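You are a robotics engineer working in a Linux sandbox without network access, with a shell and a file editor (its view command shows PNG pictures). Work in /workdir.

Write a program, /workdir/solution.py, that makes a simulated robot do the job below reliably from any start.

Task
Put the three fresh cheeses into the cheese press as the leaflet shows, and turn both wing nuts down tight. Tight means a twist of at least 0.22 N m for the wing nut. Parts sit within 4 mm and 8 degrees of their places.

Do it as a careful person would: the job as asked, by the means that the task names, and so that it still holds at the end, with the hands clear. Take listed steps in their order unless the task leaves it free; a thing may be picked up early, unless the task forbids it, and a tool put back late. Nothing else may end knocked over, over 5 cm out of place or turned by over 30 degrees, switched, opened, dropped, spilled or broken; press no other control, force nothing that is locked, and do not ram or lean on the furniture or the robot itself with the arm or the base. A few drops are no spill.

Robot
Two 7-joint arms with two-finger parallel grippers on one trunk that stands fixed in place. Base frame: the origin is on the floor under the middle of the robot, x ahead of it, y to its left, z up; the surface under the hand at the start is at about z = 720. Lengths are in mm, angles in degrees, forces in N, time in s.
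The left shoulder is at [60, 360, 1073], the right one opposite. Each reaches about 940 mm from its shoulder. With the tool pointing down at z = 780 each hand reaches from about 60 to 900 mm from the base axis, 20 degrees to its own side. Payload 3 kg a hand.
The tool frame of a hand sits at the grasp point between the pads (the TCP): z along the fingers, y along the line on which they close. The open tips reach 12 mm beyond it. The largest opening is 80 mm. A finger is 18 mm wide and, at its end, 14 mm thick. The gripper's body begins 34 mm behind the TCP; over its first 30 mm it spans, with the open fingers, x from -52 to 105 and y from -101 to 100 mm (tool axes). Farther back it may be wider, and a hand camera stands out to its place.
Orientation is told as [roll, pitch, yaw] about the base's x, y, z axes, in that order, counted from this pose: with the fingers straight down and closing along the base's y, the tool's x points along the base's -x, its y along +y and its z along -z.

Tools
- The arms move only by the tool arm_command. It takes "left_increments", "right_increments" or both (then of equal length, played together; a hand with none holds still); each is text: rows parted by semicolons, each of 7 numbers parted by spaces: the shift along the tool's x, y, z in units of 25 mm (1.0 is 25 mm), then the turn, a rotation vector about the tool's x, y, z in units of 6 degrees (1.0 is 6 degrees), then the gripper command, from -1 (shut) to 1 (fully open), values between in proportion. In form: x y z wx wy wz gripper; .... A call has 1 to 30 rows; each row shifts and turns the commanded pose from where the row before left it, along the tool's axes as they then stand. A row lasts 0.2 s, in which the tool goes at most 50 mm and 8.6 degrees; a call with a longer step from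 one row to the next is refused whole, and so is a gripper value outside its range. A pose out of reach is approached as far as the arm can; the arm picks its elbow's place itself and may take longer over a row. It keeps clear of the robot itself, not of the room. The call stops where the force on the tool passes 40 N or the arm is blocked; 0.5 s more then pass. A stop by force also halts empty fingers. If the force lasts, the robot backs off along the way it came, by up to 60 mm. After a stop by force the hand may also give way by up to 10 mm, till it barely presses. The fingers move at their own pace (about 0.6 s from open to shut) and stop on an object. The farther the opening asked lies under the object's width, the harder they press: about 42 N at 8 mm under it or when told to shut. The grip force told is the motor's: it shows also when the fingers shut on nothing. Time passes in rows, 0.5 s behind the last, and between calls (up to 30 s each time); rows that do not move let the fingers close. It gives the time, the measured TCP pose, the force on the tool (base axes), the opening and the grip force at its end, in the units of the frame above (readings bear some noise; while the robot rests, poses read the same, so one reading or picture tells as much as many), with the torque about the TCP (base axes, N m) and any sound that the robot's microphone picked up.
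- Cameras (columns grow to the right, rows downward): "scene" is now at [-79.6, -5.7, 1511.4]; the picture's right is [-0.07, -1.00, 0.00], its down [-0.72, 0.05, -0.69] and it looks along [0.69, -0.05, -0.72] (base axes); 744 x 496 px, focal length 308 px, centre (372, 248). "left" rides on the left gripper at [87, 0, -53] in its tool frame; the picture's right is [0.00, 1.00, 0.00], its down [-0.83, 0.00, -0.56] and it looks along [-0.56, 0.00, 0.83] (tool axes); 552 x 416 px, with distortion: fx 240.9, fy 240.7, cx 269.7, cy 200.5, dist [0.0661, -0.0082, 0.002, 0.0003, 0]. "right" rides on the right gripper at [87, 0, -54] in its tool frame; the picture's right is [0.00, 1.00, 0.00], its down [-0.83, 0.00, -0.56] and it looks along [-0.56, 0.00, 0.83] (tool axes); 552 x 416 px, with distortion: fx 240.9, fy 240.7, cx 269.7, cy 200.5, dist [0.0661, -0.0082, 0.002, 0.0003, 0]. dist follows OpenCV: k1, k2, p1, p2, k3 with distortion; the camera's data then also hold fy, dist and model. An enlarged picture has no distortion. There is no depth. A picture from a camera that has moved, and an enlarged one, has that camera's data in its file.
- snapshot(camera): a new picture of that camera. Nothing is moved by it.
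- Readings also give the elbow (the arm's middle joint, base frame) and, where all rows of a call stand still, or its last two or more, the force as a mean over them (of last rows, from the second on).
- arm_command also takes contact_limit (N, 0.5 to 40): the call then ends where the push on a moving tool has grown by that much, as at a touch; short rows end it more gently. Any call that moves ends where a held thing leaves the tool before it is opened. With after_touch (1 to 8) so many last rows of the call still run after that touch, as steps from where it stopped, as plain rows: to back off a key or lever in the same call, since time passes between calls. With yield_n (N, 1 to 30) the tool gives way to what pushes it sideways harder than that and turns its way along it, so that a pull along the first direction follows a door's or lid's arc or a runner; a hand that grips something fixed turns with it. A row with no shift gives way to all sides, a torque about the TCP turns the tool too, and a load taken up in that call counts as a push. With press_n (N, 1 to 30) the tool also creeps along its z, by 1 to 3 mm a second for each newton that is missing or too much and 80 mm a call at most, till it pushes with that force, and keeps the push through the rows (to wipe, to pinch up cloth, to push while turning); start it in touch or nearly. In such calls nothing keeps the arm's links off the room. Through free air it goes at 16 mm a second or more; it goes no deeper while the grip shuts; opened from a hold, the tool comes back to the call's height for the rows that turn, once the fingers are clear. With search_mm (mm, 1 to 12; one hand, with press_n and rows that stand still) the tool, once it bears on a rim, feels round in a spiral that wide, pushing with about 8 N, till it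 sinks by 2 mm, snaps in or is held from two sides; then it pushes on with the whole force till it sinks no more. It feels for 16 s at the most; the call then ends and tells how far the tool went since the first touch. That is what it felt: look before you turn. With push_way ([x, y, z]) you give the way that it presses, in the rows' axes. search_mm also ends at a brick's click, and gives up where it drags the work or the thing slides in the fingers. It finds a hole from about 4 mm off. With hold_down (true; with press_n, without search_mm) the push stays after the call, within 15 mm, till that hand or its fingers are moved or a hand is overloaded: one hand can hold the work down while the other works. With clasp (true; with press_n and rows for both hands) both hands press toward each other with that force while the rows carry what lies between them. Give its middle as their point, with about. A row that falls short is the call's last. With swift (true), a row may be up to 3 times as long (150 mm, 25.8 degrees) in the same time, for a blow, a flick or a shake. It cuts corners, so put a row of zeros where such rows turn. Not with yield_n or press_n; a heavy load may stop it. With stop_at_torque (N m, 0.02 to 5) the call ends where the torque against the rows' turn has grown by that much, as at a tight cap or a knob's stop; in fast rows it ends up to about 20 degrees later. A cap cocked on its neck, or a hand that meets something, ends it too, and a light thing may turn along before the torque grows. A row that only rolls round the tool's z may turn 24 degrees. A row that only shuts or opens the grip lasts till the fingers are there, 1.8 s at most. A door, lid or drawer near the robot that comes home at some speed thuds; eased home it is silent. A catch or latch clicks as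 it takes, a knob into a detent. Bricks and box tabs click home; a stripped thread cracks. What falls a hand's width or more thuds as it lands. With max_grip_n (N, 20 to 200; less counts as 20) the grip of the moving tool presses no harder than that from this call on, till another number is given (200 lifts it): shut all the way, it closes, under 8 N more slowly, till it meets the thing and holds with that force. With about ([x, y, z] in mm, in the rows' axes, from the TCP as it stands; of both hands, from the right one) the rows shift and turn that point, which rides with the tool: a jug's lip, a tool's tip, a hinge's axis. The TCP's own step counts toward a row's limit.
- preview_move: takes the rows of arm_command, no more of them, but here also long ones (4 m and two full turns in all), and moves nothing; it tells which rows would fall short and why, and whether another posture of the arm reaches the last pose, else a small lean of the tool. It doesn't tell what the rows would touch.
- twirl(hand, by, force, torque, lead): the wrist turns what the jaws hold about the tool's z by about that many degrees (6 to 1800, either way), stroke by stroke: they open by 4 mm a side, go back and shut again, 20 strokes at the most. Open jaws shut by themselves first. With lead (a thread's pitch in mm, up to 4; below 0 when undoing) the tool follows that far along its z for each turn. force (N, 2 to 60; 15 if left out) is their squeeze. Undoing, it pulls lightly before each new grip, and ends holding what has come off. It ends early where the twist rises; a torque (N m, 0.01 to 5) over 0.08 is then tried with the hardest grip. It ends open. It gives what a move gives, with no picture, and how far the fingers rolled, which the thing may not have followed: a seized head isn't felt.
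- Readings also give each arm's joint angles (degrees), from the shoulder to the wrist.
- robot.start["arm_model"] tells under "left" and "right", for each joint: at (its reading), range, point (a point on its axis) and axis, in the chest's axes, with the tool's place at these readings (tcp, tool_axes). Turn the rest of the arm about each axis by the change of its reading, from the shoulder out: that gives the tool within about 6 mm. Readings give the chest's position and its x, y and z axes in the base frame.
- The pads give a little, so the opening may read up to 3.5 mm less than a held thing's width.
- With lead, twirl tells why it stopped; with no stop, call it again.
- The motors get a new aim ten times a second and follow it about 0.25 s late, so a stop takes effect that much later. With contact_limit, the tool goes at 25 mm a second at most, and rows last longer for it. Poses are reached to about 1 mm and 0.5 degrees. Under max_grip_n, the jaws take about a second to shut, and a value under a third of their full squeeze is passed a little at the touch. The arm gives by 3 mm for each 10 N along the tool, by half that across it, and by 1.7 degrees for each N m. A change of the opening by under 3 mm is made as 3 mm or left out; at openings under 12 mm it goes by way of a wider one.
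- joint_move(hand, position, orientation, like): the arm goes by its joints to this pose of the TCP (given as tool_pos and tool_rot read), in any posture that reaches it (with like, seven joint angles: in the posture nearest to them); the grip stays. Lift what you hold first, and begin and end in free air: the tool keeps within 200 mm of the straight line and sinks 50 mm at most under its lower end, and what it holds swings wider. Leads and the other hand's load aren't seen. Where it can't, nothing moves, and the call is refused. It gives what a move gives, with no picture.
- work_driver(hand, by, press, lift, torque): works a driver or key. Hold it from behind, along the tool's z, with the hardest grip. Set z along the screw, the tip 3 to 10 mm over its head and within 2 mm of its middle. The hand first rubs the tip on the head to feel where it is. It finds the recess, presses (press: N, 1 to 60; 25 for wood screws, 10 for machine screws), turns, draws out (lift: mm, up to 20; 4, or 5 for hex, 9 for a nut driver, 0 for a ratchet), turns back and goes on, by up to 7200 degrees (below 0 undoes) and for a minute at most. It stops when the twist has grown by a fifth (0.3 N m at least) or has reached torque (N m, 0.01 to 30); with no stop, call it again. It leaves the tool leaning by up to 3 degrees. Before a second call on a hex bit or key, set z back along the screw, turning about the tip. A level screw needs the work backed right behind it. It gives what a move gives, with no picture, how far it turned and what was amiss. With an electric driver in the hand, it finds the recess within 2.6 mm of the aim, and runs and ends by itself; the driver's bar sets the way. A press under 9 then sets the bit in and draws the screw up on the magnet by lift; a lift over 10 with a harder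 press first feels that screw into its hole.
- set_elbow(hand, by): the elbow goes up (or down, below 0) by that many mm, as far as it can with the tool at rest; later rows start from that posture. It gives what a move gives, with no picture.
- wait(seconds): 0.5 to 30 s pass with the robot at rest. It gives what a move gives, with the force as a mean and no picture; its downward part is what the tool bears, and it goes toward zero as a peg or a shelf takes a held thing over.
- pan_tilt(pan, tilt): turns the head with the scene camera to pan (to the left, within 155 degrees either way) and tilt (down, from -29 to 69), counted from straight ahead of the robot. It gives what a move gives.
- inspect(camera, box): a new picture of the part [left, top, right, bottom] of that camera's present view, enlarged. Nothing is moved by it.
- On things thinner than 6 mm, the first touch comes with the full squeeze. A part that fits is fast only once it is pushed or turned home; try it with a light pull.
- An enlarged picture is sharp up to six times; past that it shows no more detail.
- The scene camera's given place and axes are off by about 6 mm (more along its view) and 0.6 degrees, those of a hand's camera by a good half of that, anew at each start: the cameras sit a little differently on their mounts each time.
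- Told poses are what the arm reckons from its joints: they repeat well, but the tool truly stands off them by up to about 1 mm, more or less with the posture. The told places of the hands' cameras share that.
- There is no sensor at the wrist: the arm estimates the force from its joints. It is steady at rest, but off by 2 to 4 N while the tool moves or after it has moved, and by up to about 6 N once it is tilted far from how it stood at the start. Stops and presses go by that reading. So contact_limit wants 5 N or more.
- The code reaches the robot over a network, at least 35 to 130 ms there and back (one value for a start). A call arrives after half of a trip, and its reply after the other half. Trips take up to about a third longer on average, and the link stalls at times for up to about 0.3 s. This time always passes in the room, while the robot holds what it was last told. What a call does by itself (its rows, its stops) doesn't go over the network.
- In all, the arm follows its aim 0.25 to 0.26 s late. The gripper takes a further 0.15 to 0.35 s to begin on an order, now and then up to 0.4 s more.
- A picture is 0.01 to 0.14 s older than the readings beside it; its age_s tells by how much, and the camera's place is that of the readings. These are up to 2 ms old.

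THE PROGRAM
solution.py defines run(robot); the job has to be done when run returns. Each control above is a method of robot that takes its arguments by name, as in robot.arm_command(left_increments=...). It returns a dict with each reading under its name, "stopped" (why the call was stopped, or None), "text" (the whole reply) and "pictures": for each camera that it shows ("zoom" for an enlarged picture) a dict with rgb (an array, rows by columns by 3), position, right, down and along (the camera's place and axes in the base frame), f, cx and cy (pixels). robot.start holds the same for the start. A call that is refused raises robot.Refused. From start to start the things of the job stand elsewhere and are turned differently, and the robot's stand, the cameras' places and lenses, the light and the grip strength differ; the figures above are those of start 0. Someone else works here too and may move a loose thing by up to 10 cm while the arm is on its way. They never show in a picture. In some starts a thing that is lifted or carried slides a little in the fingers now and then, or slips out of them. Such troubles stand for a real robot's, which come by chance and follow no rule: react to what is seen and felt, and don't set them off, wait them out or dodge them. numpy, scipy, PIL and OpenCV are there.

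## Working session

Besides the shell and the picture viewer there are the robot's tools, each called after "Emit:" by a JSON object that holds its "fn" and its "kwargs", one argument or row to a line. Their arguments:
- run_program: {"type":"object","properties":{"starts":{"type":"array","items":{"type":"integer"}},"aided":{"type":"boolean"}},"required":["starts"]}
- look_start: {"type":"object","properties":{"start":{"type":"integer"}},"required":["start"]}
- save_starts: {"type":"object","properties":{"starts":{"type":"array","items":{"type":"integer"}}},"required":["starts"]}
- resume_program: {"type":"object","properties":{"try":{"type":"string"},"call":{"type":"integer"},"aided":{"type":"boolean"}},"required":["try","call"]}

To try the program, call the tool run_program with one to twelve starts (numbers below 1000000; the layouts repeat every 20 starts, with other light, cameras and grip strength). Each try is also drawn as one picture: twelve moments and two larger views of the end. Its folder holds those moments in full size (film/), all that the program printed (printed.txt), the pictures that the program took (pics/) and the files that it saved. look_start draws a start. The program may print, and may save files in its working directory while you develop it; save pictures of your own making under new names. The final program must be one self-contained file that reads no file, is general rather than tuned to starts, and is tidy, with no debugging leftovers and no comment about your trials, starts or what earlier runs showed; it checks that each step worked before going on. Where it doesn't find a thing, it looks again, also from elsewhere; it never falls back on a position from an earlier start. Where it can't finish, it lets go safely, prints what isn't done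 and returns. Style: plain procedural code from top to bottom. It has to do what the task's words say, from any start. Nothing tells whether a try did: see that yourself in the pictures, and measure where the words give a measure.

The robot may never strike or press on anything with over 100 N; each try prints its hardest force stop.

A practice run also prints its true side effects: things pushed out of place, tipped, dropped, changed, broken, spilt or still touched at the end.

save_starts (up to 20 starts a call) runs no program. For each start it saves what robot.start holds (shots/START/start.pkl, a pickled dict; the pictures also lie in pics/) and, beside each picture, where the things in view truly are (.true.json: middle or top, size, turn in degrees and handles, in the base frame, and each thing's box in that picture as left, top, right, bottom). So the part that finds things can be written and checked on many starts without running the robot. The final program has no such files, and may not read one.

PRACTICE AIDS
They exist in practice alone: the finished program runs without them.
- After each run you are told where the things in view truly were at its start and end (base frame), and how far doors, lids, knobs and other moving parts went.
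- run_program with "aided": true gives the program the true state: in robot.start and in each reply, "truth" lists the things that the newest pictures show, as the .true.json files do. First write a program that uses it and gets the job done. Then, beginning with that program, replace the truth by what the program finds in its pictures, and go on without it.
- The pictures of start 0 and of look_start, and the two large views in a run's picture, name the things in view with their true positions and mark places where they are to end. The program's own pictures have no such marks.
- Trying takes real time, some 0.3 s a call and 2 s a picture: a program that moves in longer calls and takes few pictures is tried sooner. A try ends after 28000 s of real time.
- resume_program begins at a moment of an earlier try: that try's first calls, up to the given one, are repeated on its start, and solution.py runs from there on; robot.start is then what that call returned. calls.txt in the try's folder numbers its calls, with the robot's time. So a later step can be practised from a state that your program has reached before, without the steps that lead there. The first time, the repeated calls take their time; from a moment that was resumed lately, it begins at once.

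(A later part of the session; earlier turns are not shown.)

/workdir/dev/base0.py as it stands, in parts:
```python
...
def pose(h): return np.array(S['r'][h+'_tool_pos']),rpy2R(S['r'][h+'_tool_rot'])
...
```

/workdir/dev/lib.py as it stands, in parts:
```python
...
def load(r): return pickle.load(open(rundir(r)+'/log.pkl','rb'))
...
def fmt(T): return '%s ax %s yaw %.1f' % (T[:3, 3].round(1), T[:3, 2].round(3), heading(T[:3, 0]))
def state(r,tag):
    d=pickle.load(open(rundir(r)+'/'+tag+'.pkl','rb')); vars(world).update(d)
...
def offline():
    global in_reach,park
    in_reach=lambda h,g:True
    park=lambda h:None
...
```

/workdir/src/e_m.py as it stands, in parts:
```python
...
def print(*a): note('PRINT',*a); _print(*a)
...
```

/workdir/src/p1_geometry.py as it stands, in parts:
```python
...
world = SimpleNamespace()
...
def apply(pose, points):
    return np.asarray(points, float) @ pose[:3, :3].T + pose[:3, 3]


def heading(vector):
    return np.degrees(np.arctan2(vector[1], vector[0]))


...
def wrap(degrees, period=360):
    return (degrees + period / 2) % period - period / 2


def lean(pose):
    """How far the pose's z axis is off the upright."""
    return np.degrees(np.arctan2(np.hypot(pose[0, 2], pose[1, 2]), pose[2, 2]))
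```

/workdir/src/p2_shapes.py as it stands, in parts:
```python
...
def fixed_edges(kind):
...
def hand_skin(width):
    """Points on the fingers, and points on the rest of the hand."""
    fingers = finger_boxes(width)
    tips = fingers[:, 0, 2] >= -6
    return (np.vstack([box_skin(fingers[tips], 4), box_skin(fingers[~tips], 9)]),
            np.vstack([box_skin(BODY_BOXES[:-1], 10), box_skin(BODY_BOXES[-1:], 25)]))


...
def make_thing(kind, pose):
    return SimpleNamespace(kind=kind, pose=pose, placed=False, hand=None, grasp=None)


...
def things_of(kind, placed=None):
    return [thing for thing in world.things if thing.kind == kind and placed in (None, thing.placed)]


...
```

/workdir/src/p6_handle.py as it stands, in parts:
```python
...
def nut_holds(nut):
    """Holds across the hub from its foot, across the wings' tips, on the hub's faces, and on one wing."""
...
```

```bash
cd /workdir; cat src/p3_motion.py
```

```text
# ---------------------------------------------------------------- arms

SHOULDER = {hand: np.array([60.0, 360.0 * SIDE[hand], 1073.0]) for hand in HANDS}
UPPER_ARM, FOREARM, LONGEST_STRETCH, STEEPEST = 327.0, 393.0, 712.0, 62.0
WRIST_MIDDLE, WRIST_TRAVEL = 45.0, 164.0
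RESTING_JOINTS = [-21, -30, 0, 150, 0, 60, -21]


def command(name, **arguments):
    """Calls the robot and keeps its newest readings."""
    try:
        reply = getattr(world.robot, name)(**arguments)
    except world.robot.Refused as refusal:
        raise Trouble(f"the robot refused {name}: {refusal}")
    if "left_tool_pos" in reply:
        world.reading = reply
        for thing in world.things:
            if thing.hand and (squeezing(thing.hand) or reply["stopped"]):
                thing.pose = tool(thing.hand) @ thing.grasp
    return reply


def tool(hand):
    pose = shift(world.reading[hand + "_tool_pos"])
    pose[:3, :3] = Rotation.from_euler("xyz", world.reading[hand + "_tool_rot"], degrees=True).as_matrix()
    return pose @ DOWN


def opening(hand):
    return world.reading[hand + "_gripper_width"]


def squeezing(hand):
    return world.reading[hand + "_finger_force"] > 0.8 and opening(hand) > 2


def load_of(hand):
    return next((thing for thing in world.things if thing.hand == hand), None)


def nearer_hand(point):
    return min(HANDS, key=lambda hand: norm(point - SHOULDER[hand]))


def attitude(hand, pose):
    """The tool's swing from straight down, its yaw, and the wrist's roll from the middle of its travel."""
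    swing = turn_between(-Z, pose[:3, 2])
    easy = heading(pose[:3, 3] - SHOULDER[hand]) - SIDE[hand] * WRIST_MIDDLE
    roll = wrap(heading(-(turn(-swing) @ pose)[:3, 0]) - easy)
    return swing, easy + roll, roll


def wrist(hand, pose):
    """Where the wrist's middle lies for a pose of the tool."""
    back = apply(pose, -207 * Z)
    inward = apply(turn(turn_between(-Z, pose[:3, 2])), unit((SHOULDER[hand] - back) * (1, 1, 0)))
    return back + 88 * inward


def stretch(hand, pose):
    return norm(wrist(hand, pose) - SHOULDER[hand])


def forearm_skin(hand, pose):
    """Points over the table on the end of the forearm, which bulges toward the robot's middle."""
    reach = wrist(hand, pose) - SHOULDER[hand]
    left = unit(np.cross(Z, reach))
    bend = np.degrees(np.arccos(min(1, (reach @ reach + FOREARM ** 2 - UPPER_ARM ** 2) / (2 * FOREARM * norm(reach)))))
    along = apply(turn((bend + 12) * left), unit(reach))
    axis = unit(np.cross(along, pose[:3, 2]))
    axis *= np.sign(axis @ left)
    centre = apply(pose, -207 * Z) + 88 * np.cross(axis, pose[:3, 2])
    points = centre + FOREARM_SKIN @ np.array([along, -SIDE[hand] * axis, np.cross(along, axis)])
    return points[apply(inv(world.middle), points)[:, 0] > -225]


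def glide(hand, start, end, step=40.0, angle=8.0):
    """Poses along a straight line, eased at both ends, that keep the wrist within its travel."""
    (swing, yaw, _), (last_swing, last_yaw, _) = attitude(hand, start), attitude(hand, end)
    way = end[:3, 3] - start[:3, 3]
    count = int(np.ceil(max(norm(way) / step, (norm(last_swing - swing) + abs(last_yaw - yaw)) / angle)))
    weights = np.r_[0.5, np.ones(count - 1), 0.5] if count > 2 else np.ones(max(count, 1))
    return [shift(start[:3, 3] + share * way) @ turn(swing + share * (last_swing - swing))
            @ turn((yaw + share * (last_yaw - yaw)) * Z) @ DOWN
            for share in np.cumsum(weights) / weights.sum()]


def rows_along(hand, poses):
    grip = world.jaws[hand] / 40 - 1
    steps = [inv(a) @ b for a, b in zip(poses, poses[1:])]
    rows = [(*step[:3, 3] / 25, *turn_of(step) / 6, grip) for step in steps]
    return {hand + "_increments": ";".join(" ".join(f"{value:.4f}" for value in row) for row in rows)}


def follow(hand, path, **options):
    """Plays a list of poses; returns why the arm stopped early, or None."""
    poses = [tool(hand)] + path
    for first in range(0, len(path), 30):
        stopped = command("arm_command", **rows_along(hand, poses[first:first + 31]), **options)["stopped"]
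        if stopped:
            return stopped
    if norm((tool(hand) - poses[-1])[:3, 3]) > 3:
        command("wait", seconds=1)
    return None


def move(hand, goal, step=40.0, **options):
    return follow(hand, glide(hand, tool(hand), goal, step), **options)


def settle(hand, goal, within=0.35):
    """Steps up to a pose until the arm reads as standing on it."""
    for _ in range(4):
        error = inv(tool(hand)) @ goal
        if norm(error[:3, 3]) < within and norm(turn_of(error)) < 0.6 * within:
            break
        move(hand, goal, 10)


def in_reach(hand, goals):
    """Asks the robot whether the arm can pass through these poses."""
    poses = [tool(hand)]
    for goal in goals:
        poses += glide(hand, poses[-1], goal, 400, 50)
    poses = poses if len(poses) <= 31 else poses[:1] + poses[:0:-2][::-1]
    try:
        return "fall short" not in command("preview_move", **rows_along(hand, poses))["text"]
    except Trouble:
        return False


def set_jaws(hand, width, force=200):
    world.jaws[hand] = width
    command("arm_command", **rows_along(hand, [np.eye(4)] * 4), max_grip_n=force)


# ---------------------------------------------------------------- room for the hand

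def gaps_around(points, ignore=()):
    """The least gap from some points to the table and to each thing near them; there is no room under the beam."""
    gaps = [points[:, 2].min() - world.table]
    for thing in world.things:
        if thing.hand is None and not any(thing is other for other in ignore):
            near = norm(points - middle(thing.kind, thing.pose), axis=1) < RADIUS[thing.kind] + 40
            near &= points[:, 2] < world.table + {"board": 50, "leaflet": 305}.get(thing.kind, 200)
            if thing.kind == "beam" and thing.placed:
                gaps.append(box_gap(apply(inv(thing.pose), points), (-16, -148, -BEAM_SEAT), (16, 148, 18)).min())
            elif near.any():
                gaps.append(gap_to(thing, points[near]).min())
    return np.array(gaps)


def pose_cost(hand, pose, width, ignore=(), finger_room=0.4):
    """How awkward a pose is for a hand: infinite where it is out of reach or would touch something."""
    swing = 180 - lean(pose)
    if swing > STEEPEST:
        return np.inf
    fingers, body = (apply(pose, skin) for skin in hand_skin(round(width)))
    if min(fingers[:, 2].min() - finger_room, body[:, 2].min() - 4) < world.table:
        return np.inf
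    roll = attitude(hand, pose)[2]
    spare_reach, spare_roll = LONGEST_STRETCH - stretch(hand, pose), WRIST_TRAVEL - 12 - abs(roll)
    if spare_reach < 0 or spare_roll < 0:
        return np.inf
    body = np.vstack([body, forearm_skin(hand, pose)]) if swing > 5 else body
    finger_gaps, body_gaps = gaps_around(fingers, ignore), gaps_around(body)
    if finger_gaps.min() < finger_room or body_gaps.min() < 4:
        return np.inf
    low = body[body[:, 2] < world.table + 220]
    beyond = np.max(np.abs(apply(inv(world.middle), low)[:, :2] - (-100, 0)) - (230, 560), initial=0)
    return (np.exp(-finger_gaps / 3).sum() + 4 * np.exp(-body_gaps / 7).sum() + beyond / 40
            + np.exp(-spare_reach / 12) + np.exp(-spare_roll / 20) + abs(roll) / 600 + (swing / 50) ** 2)


def free_room(hand, pose, ignore=()):
    """The least gap between the hand, with what it holds, and the things around."""
    points = list(hand_skin(round(opening(hand))))
    load = load_of(hand)
    if load:
        points.append(apply(load.grasp, fixed_edges(load.kind)[:, :3]))
    return gaps_around(np.vstack([apply(pose, np.vstack(points)), forearm_skin(hand, pose)]), ignore).min()


def route(hand, goal):
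    """The corners of the lowest level way to a pose that passes over everything."""
    start = tool(hand)
    wanted = min(14, free_room(hand, start) - 1, free_room(hand, goal) - 1)
    lowest = max(start[2, 3], goal[2, 3], world.table + 105 * (norm((goal - start)[:2, 3]) > 30))
    for height in np.arange(lowest, max(lowest + 1, world.table + 320), 15):
        corners = [shift((height - pose[2, 3]) * Z) @ pose for pose in (start, goal)]
        if all(free_room(hand, pose) >= wanted for pose in glide(hand, *corners, 20, 10)):
            break
    return corners + [goal]


def height_for(hand, pose, room):
    """The least height at which the hand, turned as in a pose, has this much room."""
    height = world.table + 20
    while height < world.table + 320:
        lacking = room - free_room(hand, shift((height - pose[2, 3]) * Z) @ pose)
        if lacking <= 0:
            break
        height += max(lacking, 4)
    return height


def skim(hand, corners):
    """Poses through some corners, each as low as the things on the way allow."""
    poses = corners[:1] + [pose for leg in zip(corners, corners[1:]) for pose in glide(hand, *leg, 18, 5)]
    steps = np.arange(len(poses))
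    rooms = np.minimum(free_room(hand, poses[0]) + 4 * steps, free_room(hand, poses[-1]) + 4 * steps[::-1])
    heights = np.array([height_for(hand, pose, min(room - 1, 14)) for pose, room in zip(poses, rooms)])
    heights[[0, -1]] = np.maximum(heights[[0, -1]], (poses[0][2, 3], poses[-1][2, 3]))
    heights = (heights[:, None] - 25 * np.abs(steps[:, None] - steps).clip(1) + 25).max(0)
    return [shift((height - pose[2, 3]) * Z) @ pose for pose, height in zip(poses, heights)]


def low_route(hand, goal):
    """The corners of a way that carries a load low, straight on or by a lane in front of the press."""
    start = tool(hand)
    ways = [skim(hand, [start, goal])]
    for lane in (-50, -90) if norm((goal - start)[:2, 3]) > 60 else ():
        first, last = (shift(min(0, lane - apply(inv(world.middle), pose[:3, 3])[0]) * world.middle[:3, 0]) @ pose
                       for pose in (start, goal))
        ways += [skim(hand, [start, last, goal]), skim(hand, [start, first, last, goal])]
    return min(ways, key=lambda way: sum((pose[2, 3] - world.table - 20) ** 2 for pose in way)) + [goal]


def check_load(hand):
    load = load_of(hand)
    if load and not squeezing(hand):
        lose(load, f"the {load.kind} has slipped out of the {hand} hand")


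def go_towards(hand, goal):
    """Takes the hand through free air towards a pose; returns whether it has arrived."""
    path = [tool(hand)]
    for corner in (low_route if load_of(hand) else route)(hand, goal):
        if not np.allclose(corner, path[-1], atol=1e-3):
            path += glide(hand, path[-1], corner, 34 if load_of(hand) else 40)
    stopped = follow(hand, path[1:])
    check_load(hand)
    if stopped:
        move(hand, shift(30 * Z) @ tool(hand))
    error = inv(tool(hand)) @ goal
    return norm(error[:3, 3]) < 5 and norm(turn_of(error)) < 3


def travel(hand, goal):
    if not (go_towards(hand, goal) or go_towards(hand, goal)):
        raise Trouble(f"the {hand} hand does not get to its place")


def park(hand):
    """Takes the hand out of the way, and undoes the twist that the arm gathers as it works."""
    goal = shift((430, 500 * SIDE[hand], 1020)) @ DOWN
    if norm((goal - tool(hand))[:3, 3]) > 15:
        if not go_towards(hand, goal):
            go_towards(hand, goal)
        if np.abs(np.subtract(world.reading[hand + "_joint angles"], RESTING_JOINTS)).max() > 20:
            move(hand, shift(max(0, (goal - tool(hand))[2, 3]) * Z) @ tool(hand))
            command("joint_move", hand=hand, position=goal[:3, 3].tolist(), orientation=[0, 0, 0], like=RESTING_JOINTS)
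```

```bash
cd /workdir/dev; export OMP_NUM_THREADS=1; grep -n -A8 "TRY" ../runs/043_start60/notes.txt | head -50; grep -h "choose" ../runs/039*/notes.txt | grep nut | cut -c1-190 | head -90
```

```text
3: 108.2 TRY skew 0 roll 19
4- 108.2 choose nut->('board', 0) none cpu 35
5- 108.2 RESULT nohold
6- 108.2 choose ->('board', 90) right nut at [ 616. -345.  729.] lean 90 hold [ 0. 15.  6.] 90 w 11 sw 0,-19 roll -46 cpu 36
7- 113.8 examine nut #25 0.78 d [-0.6  0.5 -0. ] [0.  0.4 0.2] ERR [-0.4  0.6 -0.1] tilt 90.1/90
8- 115.2 examine nut #26 0.78 d [-0.1 -0.1 -0. ] [ 0.1  0.4 -0. ] ERR [-0.5  0.4 -0.1] tilt 90.0/90
9- 124.1 grip 10.5 33.0
10- 125.7 fit_load #27 0.76 d [ 0.3  0.1 -0. ] [-1.4  0.5 -0.4] ERR [ 0.3 -0.3  0.7] tilt 91.4/90
11- 131.8 fit_load #28 0.73 d [-0.1 -0.4 -0.1] [ 0.4 -0.   0.4] ERR [ 0.1 -0.5  0.3] tilt 90.4/89
--
15: 143.0 TRY skew 0 roll 18
16- 143.0 choose nut->('board', 0) none cpu 37
17- 143.0 RESULT nohold
18- 152.5   joint_move right [ 15. -28. -36. 150. -19.  55.  -6.] -> [-27. -23.   7. 151.   3.  52. -23.] [430.5, -500.4, 1020.1] 1.9s
19- 152.5 choose ->('board', 90) left nut at [593. -11. 729.] lean 90 hold [ 0. 15.  7.] 86 w 11 sw 18,-5 roll -11 cpu 38
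20- 159.1 examine nut #31 0.77 d [-0.4 -0.9  0. ] [ 0.4 -0.1  0.2] ERR [-0.2 -1.7 -0. ] tilt 90.4/90
21- 160.6 examine nut #32 0.77 d [ 0. -0. -0.] [0.2 0.  0.1] ERR [-0.1 -1.7 -0. ] tilt 90.4/90
22- 169.5 grip 10.5 33.2
23- 171.0 fit_load #33 0.73 d [-0.  -0.4 -0.5] [ 0.3 -0.8 -0. ] ERR [ 0.2 -2.  -0.7] tilt 91.1/90
--
27: 186.5 TRY skew 0.25 roll 19
28- 186.5 choose nut->('board', 0) none cpu 40
29- 186.5 RESULT nohold
30- 186.5 choose ->('board', 90) left nut at [592.  12. 729.] lean 89 hold [-3. 15.  7.] 86 w 11 sw 9,-3 roll -12 cpu 41
31- 191.8 examine nut #37 0.74 d [ 0.3 -1.2  0.1] [-0.1 -0.4 -0.5] ERR [ 0.4 -1.4  0.1] tilt 89.7/90
32- 193.3 examine nut #38 0.71 d [-0.2 -0.1 -0. ] [ 0.1  0.1 -0.1] ERR [ 0.2 -1.5  0.1] tilt 89.6/90
33- 202.1 grip 10.5 33.1
34- 203.6 fit_load #39 0.76 d [-0.5 -0.2 -1. ] [ 0.2 -1.1 -1.2] ERR [-0.5 -2.1 -0.4] tilt 90.7/91
35- 205.9 fit_load #40 0.71 d [ 0.3  0.  -0.5] [-0.7  1.2 -0.9] ERR [ 0.7 -1.8 -0.2] tilt 88.9/90
--
40: 229.2 TRY skew 0 roll -19
41- 229.2 choose nut->('board', 0) none cpu 43
42- 229.2 RESULT nohold
43- 229.2 choose ->('board', 90) right nut at [592.  -3. 729.] lean 90 hold [ 0. 15.  7.] 86 w 11 sw -18,-5 roll 13 cpu 44
44- 236.2 examine nut #43 0.78 d [-0.  -0.9 -0. ] [-0.2  0.  -0.2] ERR [ 0.3 -1.3 -0.1] tilt 90.2/90
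45- 237.7 examine nut #44 0.80 d [-0.   0.4  0. ] [ 0.  -0.1 -0. ] ERR [ 0.3 -0.9 -0.1] tilt 90.3/90
46- 246.8 grip 10.5 33.6
47- 248.3 fit_load #45 0.75 d [0.2 0.9 0.6] [ 1.7 -3.6  1.4] ERR [-0.5 -0.2  0.6] tilt 94.0/95
48- 251.9 fit_load #46 0.75 d [0.2 0.4 0.3] [ 0.3 -0.7 -0.7] ERR [ 0.1 -0.1  0.4] tilt 90.4/91
--
51: 275.9 TRY skew 0 roll 18
52- 275.9 choose nut->('board', 0) none cpu 45
53- 275.9 RESULT nohold
54- 283.5   POSTURE left [-137.   46.  120.  148.  -43.   66.   13.] [429.3, 500.1, 1019.1]
55- 285.0   POSTURE left [-137.   46.  120.  148.  -43.   66.   13.] [429.4, 500.1, 1020.0]
56- 289.7   joint_move left [-137.   46.  120.  148.  -43.   66.   13.] -> [-28. -23.   7. 150.   3.  52. -23.] [430.0, 499.9, 1020.3] 4.7s
57- 289.7 choose ->('board', 90) right nut at [589.   7. 729.] lean 90 hold [ 0. 15.  7.] 86 w 11 sw 12,-13 roll -24 cpu 47
58- 295.9 examine nut #49 0.78 d [ 0.3 -0.7  0. ] [ 0.1 -0.  -0.1] ERR [-0.7 -1.  -0. ] tilt 90.2/90
59- 297.3 examine nut #50 0.74 d [-0.1 -0.1  0. ] [ 0.3 -0.3  0.3] ERR [-0.8 -1.2 -0. ] tilt 90.3/90
--
 622.2 choose nut->('bed', 0) none cpu 65
 622.2 choose nut->('board', 0) none cpu 66
 622.2 choose ->('board', 90) right nut at [ 675. -488.  729.] lean 80 hold [ 0. 14.  6.] 90 w 11 sw 10,0 roll -30 cpu 67
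 599.5 choose nut->('bed', 0) none cpu 60
 599.5 choose nut->('board', 0) none cpu 60
 599.5 choose ->('board', 90) right nut at [ 796. -171.  739.] lean 90 hold [-5. 15.  6.] 90 w 11 sw 1,1 roll 65 cpu 61
 665.3 choose nut->('bed', 0) none cpu 65
 665.3 choose ->('board', 0) left nut at [560.  12. 727.] lean 90 hold [ 2.  7. 17.] 45 w 40 sw 25,-38 roll -66 cpu 66
 712.5 choose nut->('bed', 0) none cpu 69
 712.5 choose ->('board', 0) left nut at [567.  25. 727.] lean 89 hold [ 2.  6. 16.] 45 w 40 sw 8,-43 roll -90 cpu 70
 766.3 choose ->('bed', 0) right nut at [556.   3. 718.] lean 0 hold [ 0.  0. 15.] 0 w 17 sw -0,-0 roll 3 cpu 71
 953.1 choose ->('bed', 0) right nut at [555.   3. 719.] lean 1 hold [ 0.  0. 15.] 0 w 17 sw -0,-0 roll 2 cpu 77
1141.1 choose nut->('bed', 0) none cpu 81
1141.1 choose ->('board', 0) right nut at [ 846. -349.  730.] lean 90 hold [ 2.  6. 11.] 67 w 40 sw -5,-23 roll -58 cpu 81
1185.0 choose nut->('bed', 0) none cpu 84
1185.0 choose ->('board', 0) right nut at [ 846. -349.  729.] lean 90 hold [ 2.  6. 11.] 67 w 40 sw -5,-22 roll -58 cpu 85
1232.8 choose nut->('bed', 0) none cpu 88
1232.8 choose nut->('board', 0) none cpu 88
1232.8 choose ->('board', 90) right nut at [ 844. -356.  728.] lean 89 hold [ 5. 15.  6.] 90 w 11 sw 1,-0 roll -17 cpu 89
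1284.1 choose nut->('bed', 0) none cpu 91
1297.6 choose ->('board', 0) right nut at [562.  38. 727.] lean 89 hold [-2.  7. 17.] 45 w 40 sw -3,-44 roll 91 cpu 92
1361.6 choose nut->('bed', 0) none cpu 96
1361.6 choose nut->('board', 0) none cpu 97
1361.6 choose ->('board', 90) left nut at [562.  38. 727.] lean 89 hold [ 0. 14.  6.] 90 w 11 sw 19,-1 roll -16 cpu 98
1409.5 choose nut->('bed', 0) none cpu 99
1409.5 choose ->('board', 0) right nut at [565. -55. 729.] lean 89 hold [ 2.  6. 14.] 67 w 40 sw -0,-22 roll -77 cpu 102
1478.5 choose nut->('bed', 0) none cpu 106
1478.5 choose ->('board', 0) right nut at [591. -12. 728.] lean 88 hold [ 2.  5. 14.] 67 w 40 sw 0,-21 roll -79 cpu 108
1535.2 choose ->('bed', 0) left nut at [554.  82. 718.] lean 1 hold [ 0.  0. 15.] 0 w 17 sw -0,-1 roll -21 cpu 110
1585.7 choose ->('bed', 0) left nut at [557. 170. 719.] lean 0 hold [ 0.  0. 15.] 0 w 17 sw -0,-0 roll -9 cpu 114
 874.3 choose nut->('bed', 0) none cpu 87
 874.3 choose ->('board', 0) right nut at [ 653. -401.  740.] lean 88 hold [ 2.  5. 14.] 67 w 40 sw 7,20 roll 119 cpu 90
 932.0 choose nut->('bed', 0) none cpu 91
 948.5 choose ->('board', 0) right nut at [549.  46. 717.] lean 1 hold [-0.  2. 20.] 0 w 40 sw -1,0 roll -70 cpu 97
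 984.0 choose ->('bed', 0) right nut at [547. -52. 720.] lean 1 hold [ 0.  0. 15.] 0 w 17 sw 0,-1 roll 17 cpu 99
1132.6 choose nut->('bed', 0) none cpu 101
1132.6 choose nut->('board', 0) none cpu 102
1132.6 choose ->('board', 90) right nut at [ 807. -365.  729.] lean 88 hold [ 5. 15.  6.] 90 w 11 sw 2,1 roll -37 cpu 102
1186.0 choose nut->('bed', 0) none cpu 106
1186.0 choose nut->('board', 0) none cpu 106
1186.0 choose ->('board', 90) left nut at [557.  41. 726.] lean 89 hold [ 0. 14.  6.] 90 w 11 sw 18,-0 roll -15 cpu 107
1240.8 choose nut->('bed', 0) none cpu 109
1240.8 choose ->('board', 0) right nut at [549. -49. 729.] lean 90 hold [ 2.  5. 14.] 67 w 40 sw 1,-23 roll -75 cpu 111
1299.0 choose nut->('bed', 0) none cpu 113
1316.6 choose ->('board', 0) right nut at [551.  85. 717.] lean 1 hold [-0.  2. 20.] 0 w 40 sw -1,0 roll -72 cpu 120
1358.9 choose ->('bed', 0) left nut at [545. -92. 721.] lean 1 hold [ 0.  0. 15.] 0 w 17 sw 1,-1 roll 3 cpu 121
 855.5 choose nut->('bed', 0) none cpu 117
 855.5 choose nut->('board', 0) none cpu 118
 855.5 choose ->('board', 90) right nut at [ 594. -274.  730.] lean 88 hold [-3. 14.  6.] 90 w 11 sw -7,-8 roll -108 cpu 118
 904.9 choose nut->('bed', 0) none cpu 120
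 917.2 choose ->('board', 0) right nut at [580.  13. 728.] lean 91 hold [ 2.  6. 14.] 67 w 40 sw -0,-24 roll -82 cpu 122
 982.0 choose ->('bed', 0) right nut at [571.  88. 719.] lean 0 hold [ 0.  0. 15.] 0 w 17 sw 0,-0 roll -2 cpu 124
1142.1 choose nut->('bed', 0) none cpu 127
1142.1 choose nut->('board', 0) none cpu 127
1142.1 choose ->('board', 90) right nut at [ 798. -385.  730.] lean 90 hold [-5. 15.  6.] 90 w 11 sw -0,-0 roll -67 cpu 128
1184.2 choose nut->('bed', 0) none cpu 130
1184.2 choose ->('board', 0) right nut at [580. -49. 729.] lean 89 hold [-2.  5. 14.] 67 w 40 sw 9,-20 roll -53 cpu 133
1240.8 choose ->('bed', 0) left nut at [571.  89. 719.] lean 0 hold [ 0.  0. 15.] 0 w 17 sw -0,0 roll -55 cpu 135
 577.5 choose nut->('bed', 0) none cpu 62
 577.5 choose nut->('board', 0) none cpu 64
 577.5 choose ->('board', 90) right nut at [ 707. -495.  728.] lean 78 hold [ 0. 14.  6.] 90 w 11 sw 13,0 roll -57 cpu 65
 631.5 choose nut->('bed', 0) none cpu 68
 644.2 choose ->('board', 0) right nut at [574.  43. 728.] lean 91 hold [-2.  6. 16.] 45 w 40 sw -1,-46 roll 95 cpu 69
 694.3 choose nut->('bed', 0) none cpu 72
 694.3 choose nut->('board', 0) none cpu 73
 704.3 choose ->('board', 90) right nut at [578.  35. 728.] lean 91 hold [ 0. 14.  6.] 90 w 11 sw 4,-18 roll -69 cpu 74
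 759.1 choose nut->('bed', 0) none cpu 75
 759.1 choose nut->('board', 0) none cpu 76
 759.1 choose ->('board', 90) left nut at [573.   1. 727.] lean 91 hold [ 0. 14.  6.] 90 w 11 sw 18,-5 roll -23 cpu 77
 809.7 choose nut->('bed', 0) none cpu 78
 820.2 choose ->('board', 0) left nut at [570. -17. 728.] lean 90 hold [-2.  6. 14.] 67 w 40 sw 2,-23 roll 87 cpu 80
 872.8 choose ->('bed', 0) right nut at [563. -96. 720.] lean 0 hold [ 0.  0. 15.] 0 w 17 sw 0,0 roll -23 cpu 82
1007.9 choose nut->('bed', 0) none cpu 86
1007.9 choose nut->('board', 0) none cpu 87
1007.9 choose ->('board', 90) right nut at [ 709. -273.  743.] lean 123 hold [-0.  6.  6.] 115 w 40 sw 0,8 roll -57 cpu 88
1060.2 choose nut->('bed', 0) none cpu 92
1060.2 choose nut->('board', 0) none cpu 94
1060.2 choose ->('board', 90) left nut at [573.  43. 733.] lean 123 hold [ 0.  9. 13.] 115 w 40 sw -4,-7 roll 45 cpu 95
1106.3 choose nut->('bed', 0) none cpu 96
1106.3 choose ->('board', 0) right nut at [572. -52. 728.] lean 90 hold [ 2.  6. 14.] 67 w 40 sw -1,-23 roll -77 cpu 98
1157.6 choose ->('bed', 0) left nut at [567.  46. 720.] lean 0 hold [ 0.  0. 15.] 0 w 17 sw 0,-0 roll -21 cpu 100
 551.8 choose nut->('bed', 0) none cpu 58
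 551.8 choose nut->('board', 0) none cpu 60
 551.8 choose ->('board', 90) right nut at [ 695. -383.  740.] lean 90 hold [ 0. 14.  6.] 90 w 11 sw -17,-8 roll -108 cpu 61
 597.8 choose nut->('bed', 0) none cpu 63
 597.8 choose ->('board', 0) right nut at [587.  -3. 728.] lean 89 hold [ 2.  6. 14.] 67 w 40 sw 4,-22 roll -68 cpu 65
 661.9 choose ->('bed', 0) right nut at [576.  94. 719.] lean 0 hold [ 0.  0. 15.] 0 w 17 sw -0,0 roll -3 cpu 67
 814.2 choose nut->('bed', 0) none cpu 69
 814.2 choose nut->('board', 0) none cpu 71
 814.2 choose ->('board', 90) right nut at [ 720. -299.  740.] lean 91 hold [ 0. 14.  6.] 90 w 11 sw -14,-12 roll 77 cpu 71
```

```bash
cd /workdir/dev; export OMP_NUM_THREADS=1; sed -n 1,400p ../src/p5_find.py
```

```text
# ---------------------------------------------------------------- finding things

PARTS = {"mould": 3, "cheese": 3, "follower": 3, "nut": 2}
BLUE_TO_RED = {"mould": (0.84, 1.8), "cheese": (0.62, 1.2), "follower": (0.3, 0.76), "nut": (0.1, 0.56)}


@lru_cache(maxsize=None)
def stances(kind, fallen=False):
    """The ways in which a thing may rest, with its middle over the origin."""
    if kind == "nut":
        rests = ((180, 0), (65, 0), (90, 45), (90, -45)) if fallen else ((90, 0), (90, 20), (90, -20), (125, 0), (0, 0))
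        turns = [turn(yaw * Z) @ turn(tip * X) @ turn(roll * Z) for yaw in range(0, 360, 15) for tip, roll in rests]
    elif kind in ("bed", "board", "leaflet"):
        turns = [turn(yaw * Z) for yaw in np.arange(-20, 21, 2.0)]
    elif kind == "beam":
        turns = [turn(yaw * Z) for yaw in np.arange(-90, 90, 1.5) if fallen == (abs(yaw) > 16)]
    elif fallen:
        tips = {"mould": (90,), "cheese": (90,), "follower": (115,)}[kind]
        turns = [turn(tip * bearing(yaw)) for tip in tips for yaw in range(0, 360, 15)] + [turn(180 * X)]
    else:
        turns = [np.eye(4)] + [turn(tip * bearing(yaw)) for tip, step in ((11, 45), (21, 30))
                               for yaw in range(0, 360, step)]
    foot = {"bed": 10, "beam": 22, "board": 0, "leaflet": 0, "nut": 3}.get(kind, 6)
    return [shift((foot + HEIGHT[kind] / 2) * Z) @ rotation @ shift(-HEIGHT[kind] / 2 * Z) for rotation in turns]


def right_colour(kind, pose, view):
    """Whether the picture is as blue, relative to red, as the part should be."""
    colours = sample(view.rgb, project(view, apply(pose, inner_points(kind)))[None])[0] + 1.0
    least, most = BLUE_TO_RED.get(kind, (0, np.inf))
    return least < np.median(colours[:, 2] / colours[:, 0]) < most


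def scan(kind, poses, view, centre, extent, cell=50.0, grain=1.0, floor=0.0):
    """The best matches of a shape's poses over a stretch of the table, one for each place."""
    matches = []
    for offset in product(*(np.arange(-np.ceil(half / cell - 0.5), half / cell + 0.5) * cell for half in extent)):
        spot = shift((*centre[:2] + offset, world.table + floor))
        if in_picture(view, project(view, middle(kind, spot @ poses[0])), -10):
            matches += slide(kind, [spot @ pose for pose in poses], view, 0.55 * cell, grain)[:1]
    distinct = []
    for match in sorted(matches, key=lambda match: -match[0]):
        if all(norm(middle(kind, match[1]) - middle(kind, other[1])) > 12 for other in distinct):
            distinct.append(match)
    return distinct


def best_fit(kind, poses, views, reach, spread=(4, 4, 4, 8, 8, 8), ignore=(), tries=4, grain=1.0):
    """Of the poses that match the first view best within reach, the one that all views bear out best."""
    fits = []
    for _, pose in slide(kind, poses, views[0], reach, grain)[:tries]:
        if len(views) > 1:
            pose, _ = refine(kind, pose, views[:1], spread, ignore, (3, 2, 1.5))
        pose, score = refine(kind, pose, views, spread, ignore)
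        upturned = kind in ("mould", "follower") and lean(pose) > 135
        fits.append((pose, score * right_colour(kind, pose, views[0]) * (1 - 0.25 * upturned)))
    return best(fits)


def resting_at(kind, point, fallen=False, floor=0.0):
    turns = stances(kind) + stances(kind, True) * fallen
    return [shift((*point[:2], world.table + floor)) @ stance for stance in turns]


def sightings(kind, views, half, fallen, floor=0.0):
    """Places around the first view's spot where a part of this kind may lie, as (merit, pose)."""
    view, found = views[0], []
    rough = stances(kind)[::5 if kind == "nut" else 1] + stances(kind, True)[::4 if kind == "nut" else 2] * fallen
    for match, pose in scan(kind, rough, view, view.spot, (half, half), floor=floor)[:10]:
        if match > 0.2 and right_colour(kind, pose, view) and not taken(kind, pose):
            pose, score = best_fit(kind, resting_at(kind, middle(kind, pose), fallen, floor), views, 14, tries=3)
            whole = len(seen_edges(kind, pose, view)) / len(facing_edges(kind, pose, view))
            found.append((match + score * np.sqrt(whole), pose))
    return found


def taken(kind, pose):
    """Whether a known part already stands there, or the place lies behind the leaflet's foot."""
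    centre = middle(kind, pose)
    rivals = [thing for thing in world.things if thing.kind == kind or thing.kind in PARTS and not thing.placed]
    return (any(norm(middle(rival.kind, rival.pose) - centre) < 0.6 * (RADIUS[kind] + RADIUS[rival.kind]) for rival in rivals)
            or any(gap_to(thing, centre) < 8 for thing in things_of("leaflet")))


def search(kind, view, centre, extent, tries=2):
    """The best fit of a long thing anywhere in a stretch of the table."""
    matches = scan(kind, stances(kind), view, np.array(centre), extent, 80, 1.4)[:tries]
    return best(refine(kind, pose, [view], level(10, 3), spans=COARSE) for _, pose in matches)


def overviews():
    """Pictures of the middle of the table: from the head, then from each hand."""
    centre = np.array([720.0, 0, world.table + 40])
    yield picture_of("scene", centre, 330)
    for hand in HANDS:
        yield look(hand, centre, 330, 420, np.array([-0.6, 0.3 * SIDE[hand], 1]))
        park(hand)


def bed_views(bed):
    views = []
    for hand in HANDS:
        side = SIDE[hand]
        park(OTHER[hand])
        views.append(look(hand, apply(bed, (-55, 60 * side, 30)), 130, 300, np.array([-0.3, 0.2 * side, 1])))
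        views.append(look(hand, apply(bed, (0, 80 * side, 70)), 95, 260, np.array([-0.7, 0.5 * side, 1])))
    return views


def fit_bed(rough, views, reach):
    ignore = things_of("bed")
    pose = slide("bed", [rough @ turn(yaw * Z) for yaw in range(-6, 7)], views[0], reach)[0][1]
    return refine("bed", pose, views, level(4, 2), ignore)


def find_press():
    """Finds the bed, the beam, the board under them and the leaflet behind them."""
    for overview in overviews():
        rough, score = search("bed", overview, (770, 0), (140, 220))
        if score > 0.35:
            views = bed_views(rough)
            bed, score = fit_bed(rough, views, 40)
            if score > 0.2:
                break
    else:
        raise Trouble("the bed of the press is not in sight")
    world.things = [make_thing("bed", bed)]
    aim = turn_about(overview.eye, turn_between(unit(bed[:3, 3] - overview.eye), unit(rough[:3, 3] - overview.eye)))
    seen, _ = fit_edges(lambda at, view: facing_edges("bed", at, view), aim @ bed, overview.eye, [overview],
                        (4, 4, 4, 0.6, 0.6, 0.6), COARSE)
    overview.pose = bed @ inv(seen) @ overview.pose
    overview.eye = overview.pose[:3, 3]
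    beam, _ = search("beam", overview, apply(bed, -120 * X), (100, 100))
    beam, score = refine("beam", beam, views[::2], level(4, 2))
    if score < 0.2:
        raise Trouble("the beam is not in sight")
    world.middle = shift((0, 0, world.table - beam[2, 3])) @ beam @ shift(72 * X)
    world.things += [make_thing("beam", beam), make_thing("board", world.middle)]
    for hand in HANDS:
        park(hand)
    behind = picture_of("scene", np.array([950.0, -150, world.table + 130]), 330)
    leaflet, score = search("leaflet", behind, (1030, -150), (120, 280), 3)
    if score < 0.35:
        leaflet = shift((0, 0, world.table - bed[2, 3])) @ bed @ shift(190 * X)
    world.things.append(make_thing("leaflet", leaflet))


def find_bed_again():
    """Measures the bed anew; what sits in it has gone along."""
    bed = the("bed")
    pose, score = fit_bed(bed.pose, bed_views(bed.pose), 30)
    if score < 0.2:
        rough, _ = search("bed", picture_of("scene", bed.pose[:3, 3], 330), bed.pose[:2, 3], (120, 120))
        pose, score = fit_bed(rough, bed_views(rough), 40)
    if score < 0.2:
        raise Trouble("the bed of the press is not in sight")
    move_bed(pose)


def find_beam(point):
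    """Looks from both sides for the beam, however it lies around a point, and then closely at its ends."""
    spot, views = np.array([*point[:2], world.table + 30]), []
    for hand in HANDS:
        park(OTHER[hand])
        views.append(look(hand, spot, 260, 380, np.array([-0.4, 0.3 * SIDE[hand], 1])))
    poses = stances("beam") + stances("beam", True)[::2]
    rough, _ = best(refine("beam", pose, views, (10, 10, 10, 3, 0.1, 3), spans=COARSE, axes=pose)
                    for view, floor in product(views, (-16, 30, 95))
                    for _, pose in scan("beam", poses, view, spot, (100, 100), 70, 1.4, floor)[:5])
    views = [view for y in RODS for view in look_twice(apply(rough, (0, 0.85 * y, 9)), 65, 210)]
    flat = [shift((*rough[:2, 3], world.table + floor)) @ turn(heading(rough[:3, 0]) * Z) for floor in (0, 10, 22)]
    askew, score = best(refine("beam", shift(up * Z) @ rough @ turn(tip * X), views, (4, 4, 4, 3, 4, 2), axes=rough)
                        for up, tip in product((0, -6, 6), (0, 3, -3)))
    pose, score = best([(askew, score - 0.06)] + [refine("beam", start, views, level(4, 2)) for start in flat])
    if score < 0.38:
        raise Trouble("the beam is not in sight")
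    world.things.append(make_thing("beam", respin("beam", pose, pose)))
    return score


def move_bed(pose):
    change = pose @ inv(the("bed").pose)
    for thing in world.things:
        if thing.placed or thing.kind == "bed":
            thing.pose = change @ thing.pose


def missing():
    return [kind for kind in PARTS if len(things_of(kind)) < PARTS[kind]]


def take_stock(views, fallen, least):
    """Adds the missing parts that these pictures show."""
    for kind in missing():
        found = [sighting for view in views for sighting in sightings(kind, [view], 125, fallen)]
        for merit, pose in sorted(found, key=lambda sighting: -sighting[0]):
            if merit > least and kind in missing() and not taken(kind, pose):
                world.things.append(make_thing(kind, respin(kind, pose, pose)))


def tile(spot):
    hand = nearer_hand(spot)
    park(OTHER[hand])
    view = look(hand, spot, 135, 320)
    view.spot = spot
    return view


def survey():
    """Looks over the board and the table around it until all parts are found."""
    spots = [(-90, 440), (90, 440), (90, 230), (-90, 230), (-120, 0), (-90, -230), (90, -230), (90, -440), (-90, -440)]
    views = [tile(apply(world.middle, (x, y, 25))) for x, y in spots]
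    board = the("board")
    board.pose, _ = refine("board", board.pose, views, level(4, 1))
    take_stock(views, False, 0.72)
    take_stock(views, True, 0.62)


def find_on_press(kind, point):
    """Looks from two sides for a part that may have dropped into a seat, or onto the press at any height."""
    spot = np.array([*point[:2], world.table + 80])
    views, found = look_twice(spot, 115, 280), []
    for y in RECESSES if kind in SEAT else ():
        pose = the("bed").pose @ shift((0, y, SEAT[kind]))
        if not taken(kind, pose):
            pose, score = refine(kind, pose, views, (2, 2, 2, 4, 4, 4))
            found.append((0.35 + score, pose))
    for pair, floor in product((views, views[::-1]), range(35, 156, 20)):
        pair[0].spot = spot
        found += sightings(kind, pair, 75, True, floor)
    merit, pose = max(found, key=lambda sighting: sighting[0], default=(0, None))
    if merit > 0.8:
        world.things.append(make_thing(kind, respin(kind, pose, pose)))
    return merit


def over_bed(point, margin=0):
    return (np.abs(apply(inv(the("bed").pose), point)[:2]) < (48 + margin, 148 + margin)).all()


def find_again(kind, point):
    """Looks for a missing part around the place where it was, and then everywhere."""
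    spot, bed = np.array([*point[:2], world.table + 25]), the("bed").pose
    if over_bed(spot, 15):
        find_on_press(kind, apply(bed, np.clip(apply(inv(bed), spot)[1], -100, 100) * Y))
    for offset in (0 * X, -90 * X + 90 * Y, -90 * X - 90 * Y, 90 * X):
        if kind in missing():
            take_stock([tile(spot + offset)], True, 0.66)
    if kind in missing():
        survey()
    for y in (-80, 80):
        if kind in missing():
            find_on_press(kind, apply(bed, y * Y))


def respin(kind, pose, like):
    """Of the poses in which a shape looks the same, the one nearest to another pose."""
    if kind in ("cheese", "beam") and pose[:3, 2] @ (Z - 0.5 * X + 0.2 * like[:3, 2]) < 0:
        pose = pose @ turn_about(HEIGHT[kind] / 2 * Z, 180 * X)
    spin = heading((inv(pose) @ like)[:3, 0])
    return pose @ turn((180 * round(spin / 180) if kind in ("beam", "nut") else spin) * Z)


def drop_to_rest(kind, pose):
    """How far a part is over the table or the board, wherever it comes nearest."""
    points = apply(inv(the("board").pose), apply(pose, fixed_edges(kind)[:, :3]))
    over = ((points[:, None, :2] > BOARD_BOXES[:, 0, :2] + 1.5) & (points[:, None, :2] < BOARD_BOXES[:, 1, :2] - 1.5))
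    return (points[:, 2] - (over.all(2) * BOARD_BOXES[:, 1, 2]).max(1)).min()


def examine(thing, views):
    """Measures from close by how a loose part lies."""
    kind, centre = thing.kind, middle(thing.kind, thing.pose)
    known = kind == "beam" or kind == "nut" and len(views) == 1
    spread = (2, 2, 0.1, 0.5, 0.5, 2) if known else (4, 4, 4, 8, 8, 8)
    pose, score = refine(kind, thing.pose, views, spread, [thing])
    if not known and (score < 0.6 or len(views) > 1):
        floor = centre[2] - middle(kind, stances(kind)[0])[2] - world.table
        poses = resting_at(kind, centre, True, floor * (floor > 20))
        pose, score = best([(pose, score), best_fit(kind, poses, views, 20, spread, [thing], 8)])
    if score < 0.45:
        lose(thing, f"a {kind} is not where it was")
    if kind == "nut" and not known and abs(drop_to_rest(kind, pose)) < 4.5:
        pose = shift(-drop_to_rest(kind, pose) * Z) @ pose
    thing.pose = respin(kind, pose, thing.pose)
    return score


def look_twice(point, radius, distance):
    """Two pictures of a point from either side, by the nearer hand."""
    hand = nearer_hand(point)
    park(OTHER[hand])
    inward = heading(SHOULDER[hand] - point)
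    return [look(hand, point, radius, distance, Z + 0.65 * bearing(inward + side)) for side in (50, -50)]


def study(thing):
    radius = RADIUS[thing.kind]
    examine(thing, look_twice(middle(thing.kind, thing.pose), radius + 14, radius + 136))
```

```bash
cd /workdir/dev; export OMP_NUM_THREADS=1; cat > u19.py <<'E'
exec(open('/workdir/dev/lib.py').read())
offline()
L=load('043*start60'); state('043*start60','parts')
import collections
for i in (31,37,43,49):
    world.things=[make_thing(k,p) for k,p,_,_ in L[i+1]['things']]
    nut=min(things_of('nut'),key=lambda n:norm(n.pose[:2,3]-(560,0)))
    print(i,fmt(nut.pose),'table',world.table,'roll',wrap(heading(nut.pose[2,:3])-90,180))
    pts=apply(nut.pose,fixed_edges('nut')[:,:3]); print('  lowest',pts[:,2].min())
    best_={}
    for d,hold,w in nut_holds(nut):
        if w!=40: continue
        p=nut.pose@hold
        g=apply(p,hand_skin(55)[0])[:,2].min()-world.table
        key=(round(180-lean(hold)),round(np.degrees(np.arcsin(abs(p[2,1])))))
        if g>best_.get(key,(-99,))[0]: best_[key]=(round(g,1),round(d,2),round(180-lean(p)))
    print('  ',best_)
E
python3 u19.py
```

```text
31 [592.8 -11.8 729. ] ax [-1.    0.01 -0.01] yaw -90.2 table 720.0 roll 18.173733240972908
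  lowest 719.9956338512613
   {(135, 9): (np.float64(-0.8), np.float64(1.51), 45), (115, 9): (np.float64(-1.2), np.float64(1.45), 26), (90, 9): (np.float64(-1.1), np.float64(1.33), 9), (67, 9): (np.float64(-1.2), np.float64(1.44), 25), (55, 9): (np.float64(-1.1), np.float64(1.5), 36), (45, 9): (np.float64(-0.8), np.float64(1.51), 46), (35, 9): (np.float64(-1.2), np.float64(1.5), 56), (135, 0): (np.float64(3.0), np.float64(2.21), 45), (115, 0): (np.float64(1.9), np.float64(1.75), 25), (90, 0): (np.float64(2.8), np.float64(2.08), 0), (67, 0): (np.float64(1.9), np.float64(1.8), 23), (55, 0): (np.float64(2.3), np.float64(2.15), 35), (45, 0): (np.float64(3.0), np.float64(2.21), 45), (35, 0): (np.float64(2.5), np.float64(2.15), 55)}
37 [592.4  10.5 729. ] ax [-1.    0.01  0.01] yaw -90.6 table 720.0 roll 18.90525895784981
  lowest 720.0776746397207
   {(135, 10): (np.float64(-1.2), np.float64(1.51), 46), (115, 10): (np.float64(-1.6), np.float64(1.45), 27), (90, 10): (np.float64(-1.5), np.float64(1.33), 10), (67, 10): (np.float64(-1.6), np.float64(1.44), 25), (55, 10): (np.float64(-1.4), np.float64(1.5), 36), (45, 10): (np.float64(-1.2), np.float64(1.51), 46), (35, 10): (np.float64(-1.5), np.float64(1.5), 55), (135, 0): (np.float64(2.3), np.float64(1.82), 45), (115, 0): (np.float64(2.1), np.float64(2.01), 25), (90, 0): (np.float64(1.8), np.float64(1.52), 0), (67, 0): (np.float64(2.1), np.float64(2.06), 23), (55, 0): (np.float64(2.1), np.float64(1.77), 35), (45, 0): (np.float64(2.3), np.float64(1.82), 45), (35, 0): (np.float64(2.0), np.float64(1.77), 55)}
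43 [592.3  -3.9 729. ] ax [-1.   -0.03 -0.  ] yaw -88.1 table 720.0 roll -18.90281856684227
  lowest 719.9951867913745
   {(135, 0): (np.float64(2.1), np.float64(1.82), 45), (115, 0): (np.float64(2.0), np.float64(2.01), 25), (90, 0): (np.float64(1.6), np.float64(1.52), 0), (67, 0): (np.float64(2.0), np.float64(2.06), 23), (55, 0): (np.float64(1.9), np.float64(1.77), 35), (45, 0): (np.float64(2.1), np.float64(1.82), 45), (35, 0): (np.float64(1.8), np.float64(1.77), 55), (135, 10): (np.float64(-1.3), np.float64(1.51), 46), (115, 10): (np.float64(-1.7), np.float64(1.45), 27), (90, 10): (np.float64(-1.7), np.float64(1.33), 10), (67, 10): (np.float64(-1.8), np.float64(1.44), 25), (55, 10): (np.float64(-1.6), np.float64(1.5), 36), (45, 10): (np.float64(-1.3), np.float64(1.51), 46), (35, 10): (np.float64(-1.7), np.float64(1.5), 56)}
49 [589.5   6.  729. ] ax [-0.84  0.55 -0.  ] yaw -123.1 table 720.0 roll 17.65575897059888
  lowest 720.0019581085355
   {(135, 9): (np.float64(-0.4), np.float64(1.51), 45), (115, 9): (np.float64(-0.8), np.float64(1.45), 26), (90, 9): (np.float64(-0.7), np.float64(1.33), 9), (67, 9): (np.float64(-0.9), np.float64(1.44), 25), (55, 9): (np.float64(-0.7), np.float64(1.5), 36), (45, 9): (np.float64(-0.4), np.float64(1.51), 46), (35, 9): (np.float64(-0.8), np.float64(1.5), 56), (135, 0): (np.float64(2.9), np.float64(2.21), 45), (115, 0): (np.float64(1.8), np.float64(1.75), 25), (90, 0): (np.float64(2.7), np.float64(2.08), 0), (67, 0): (np.float64(1.8), np.float64(1.8), 23), (55, 0): (np.float64(2.2), np.float64(2.15), 35), (45, 0): (np.float64(2.9), np.float64(2.21), 45), (35, 0): (np.float64(2.4), np.float64(2.15), 55)}
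```

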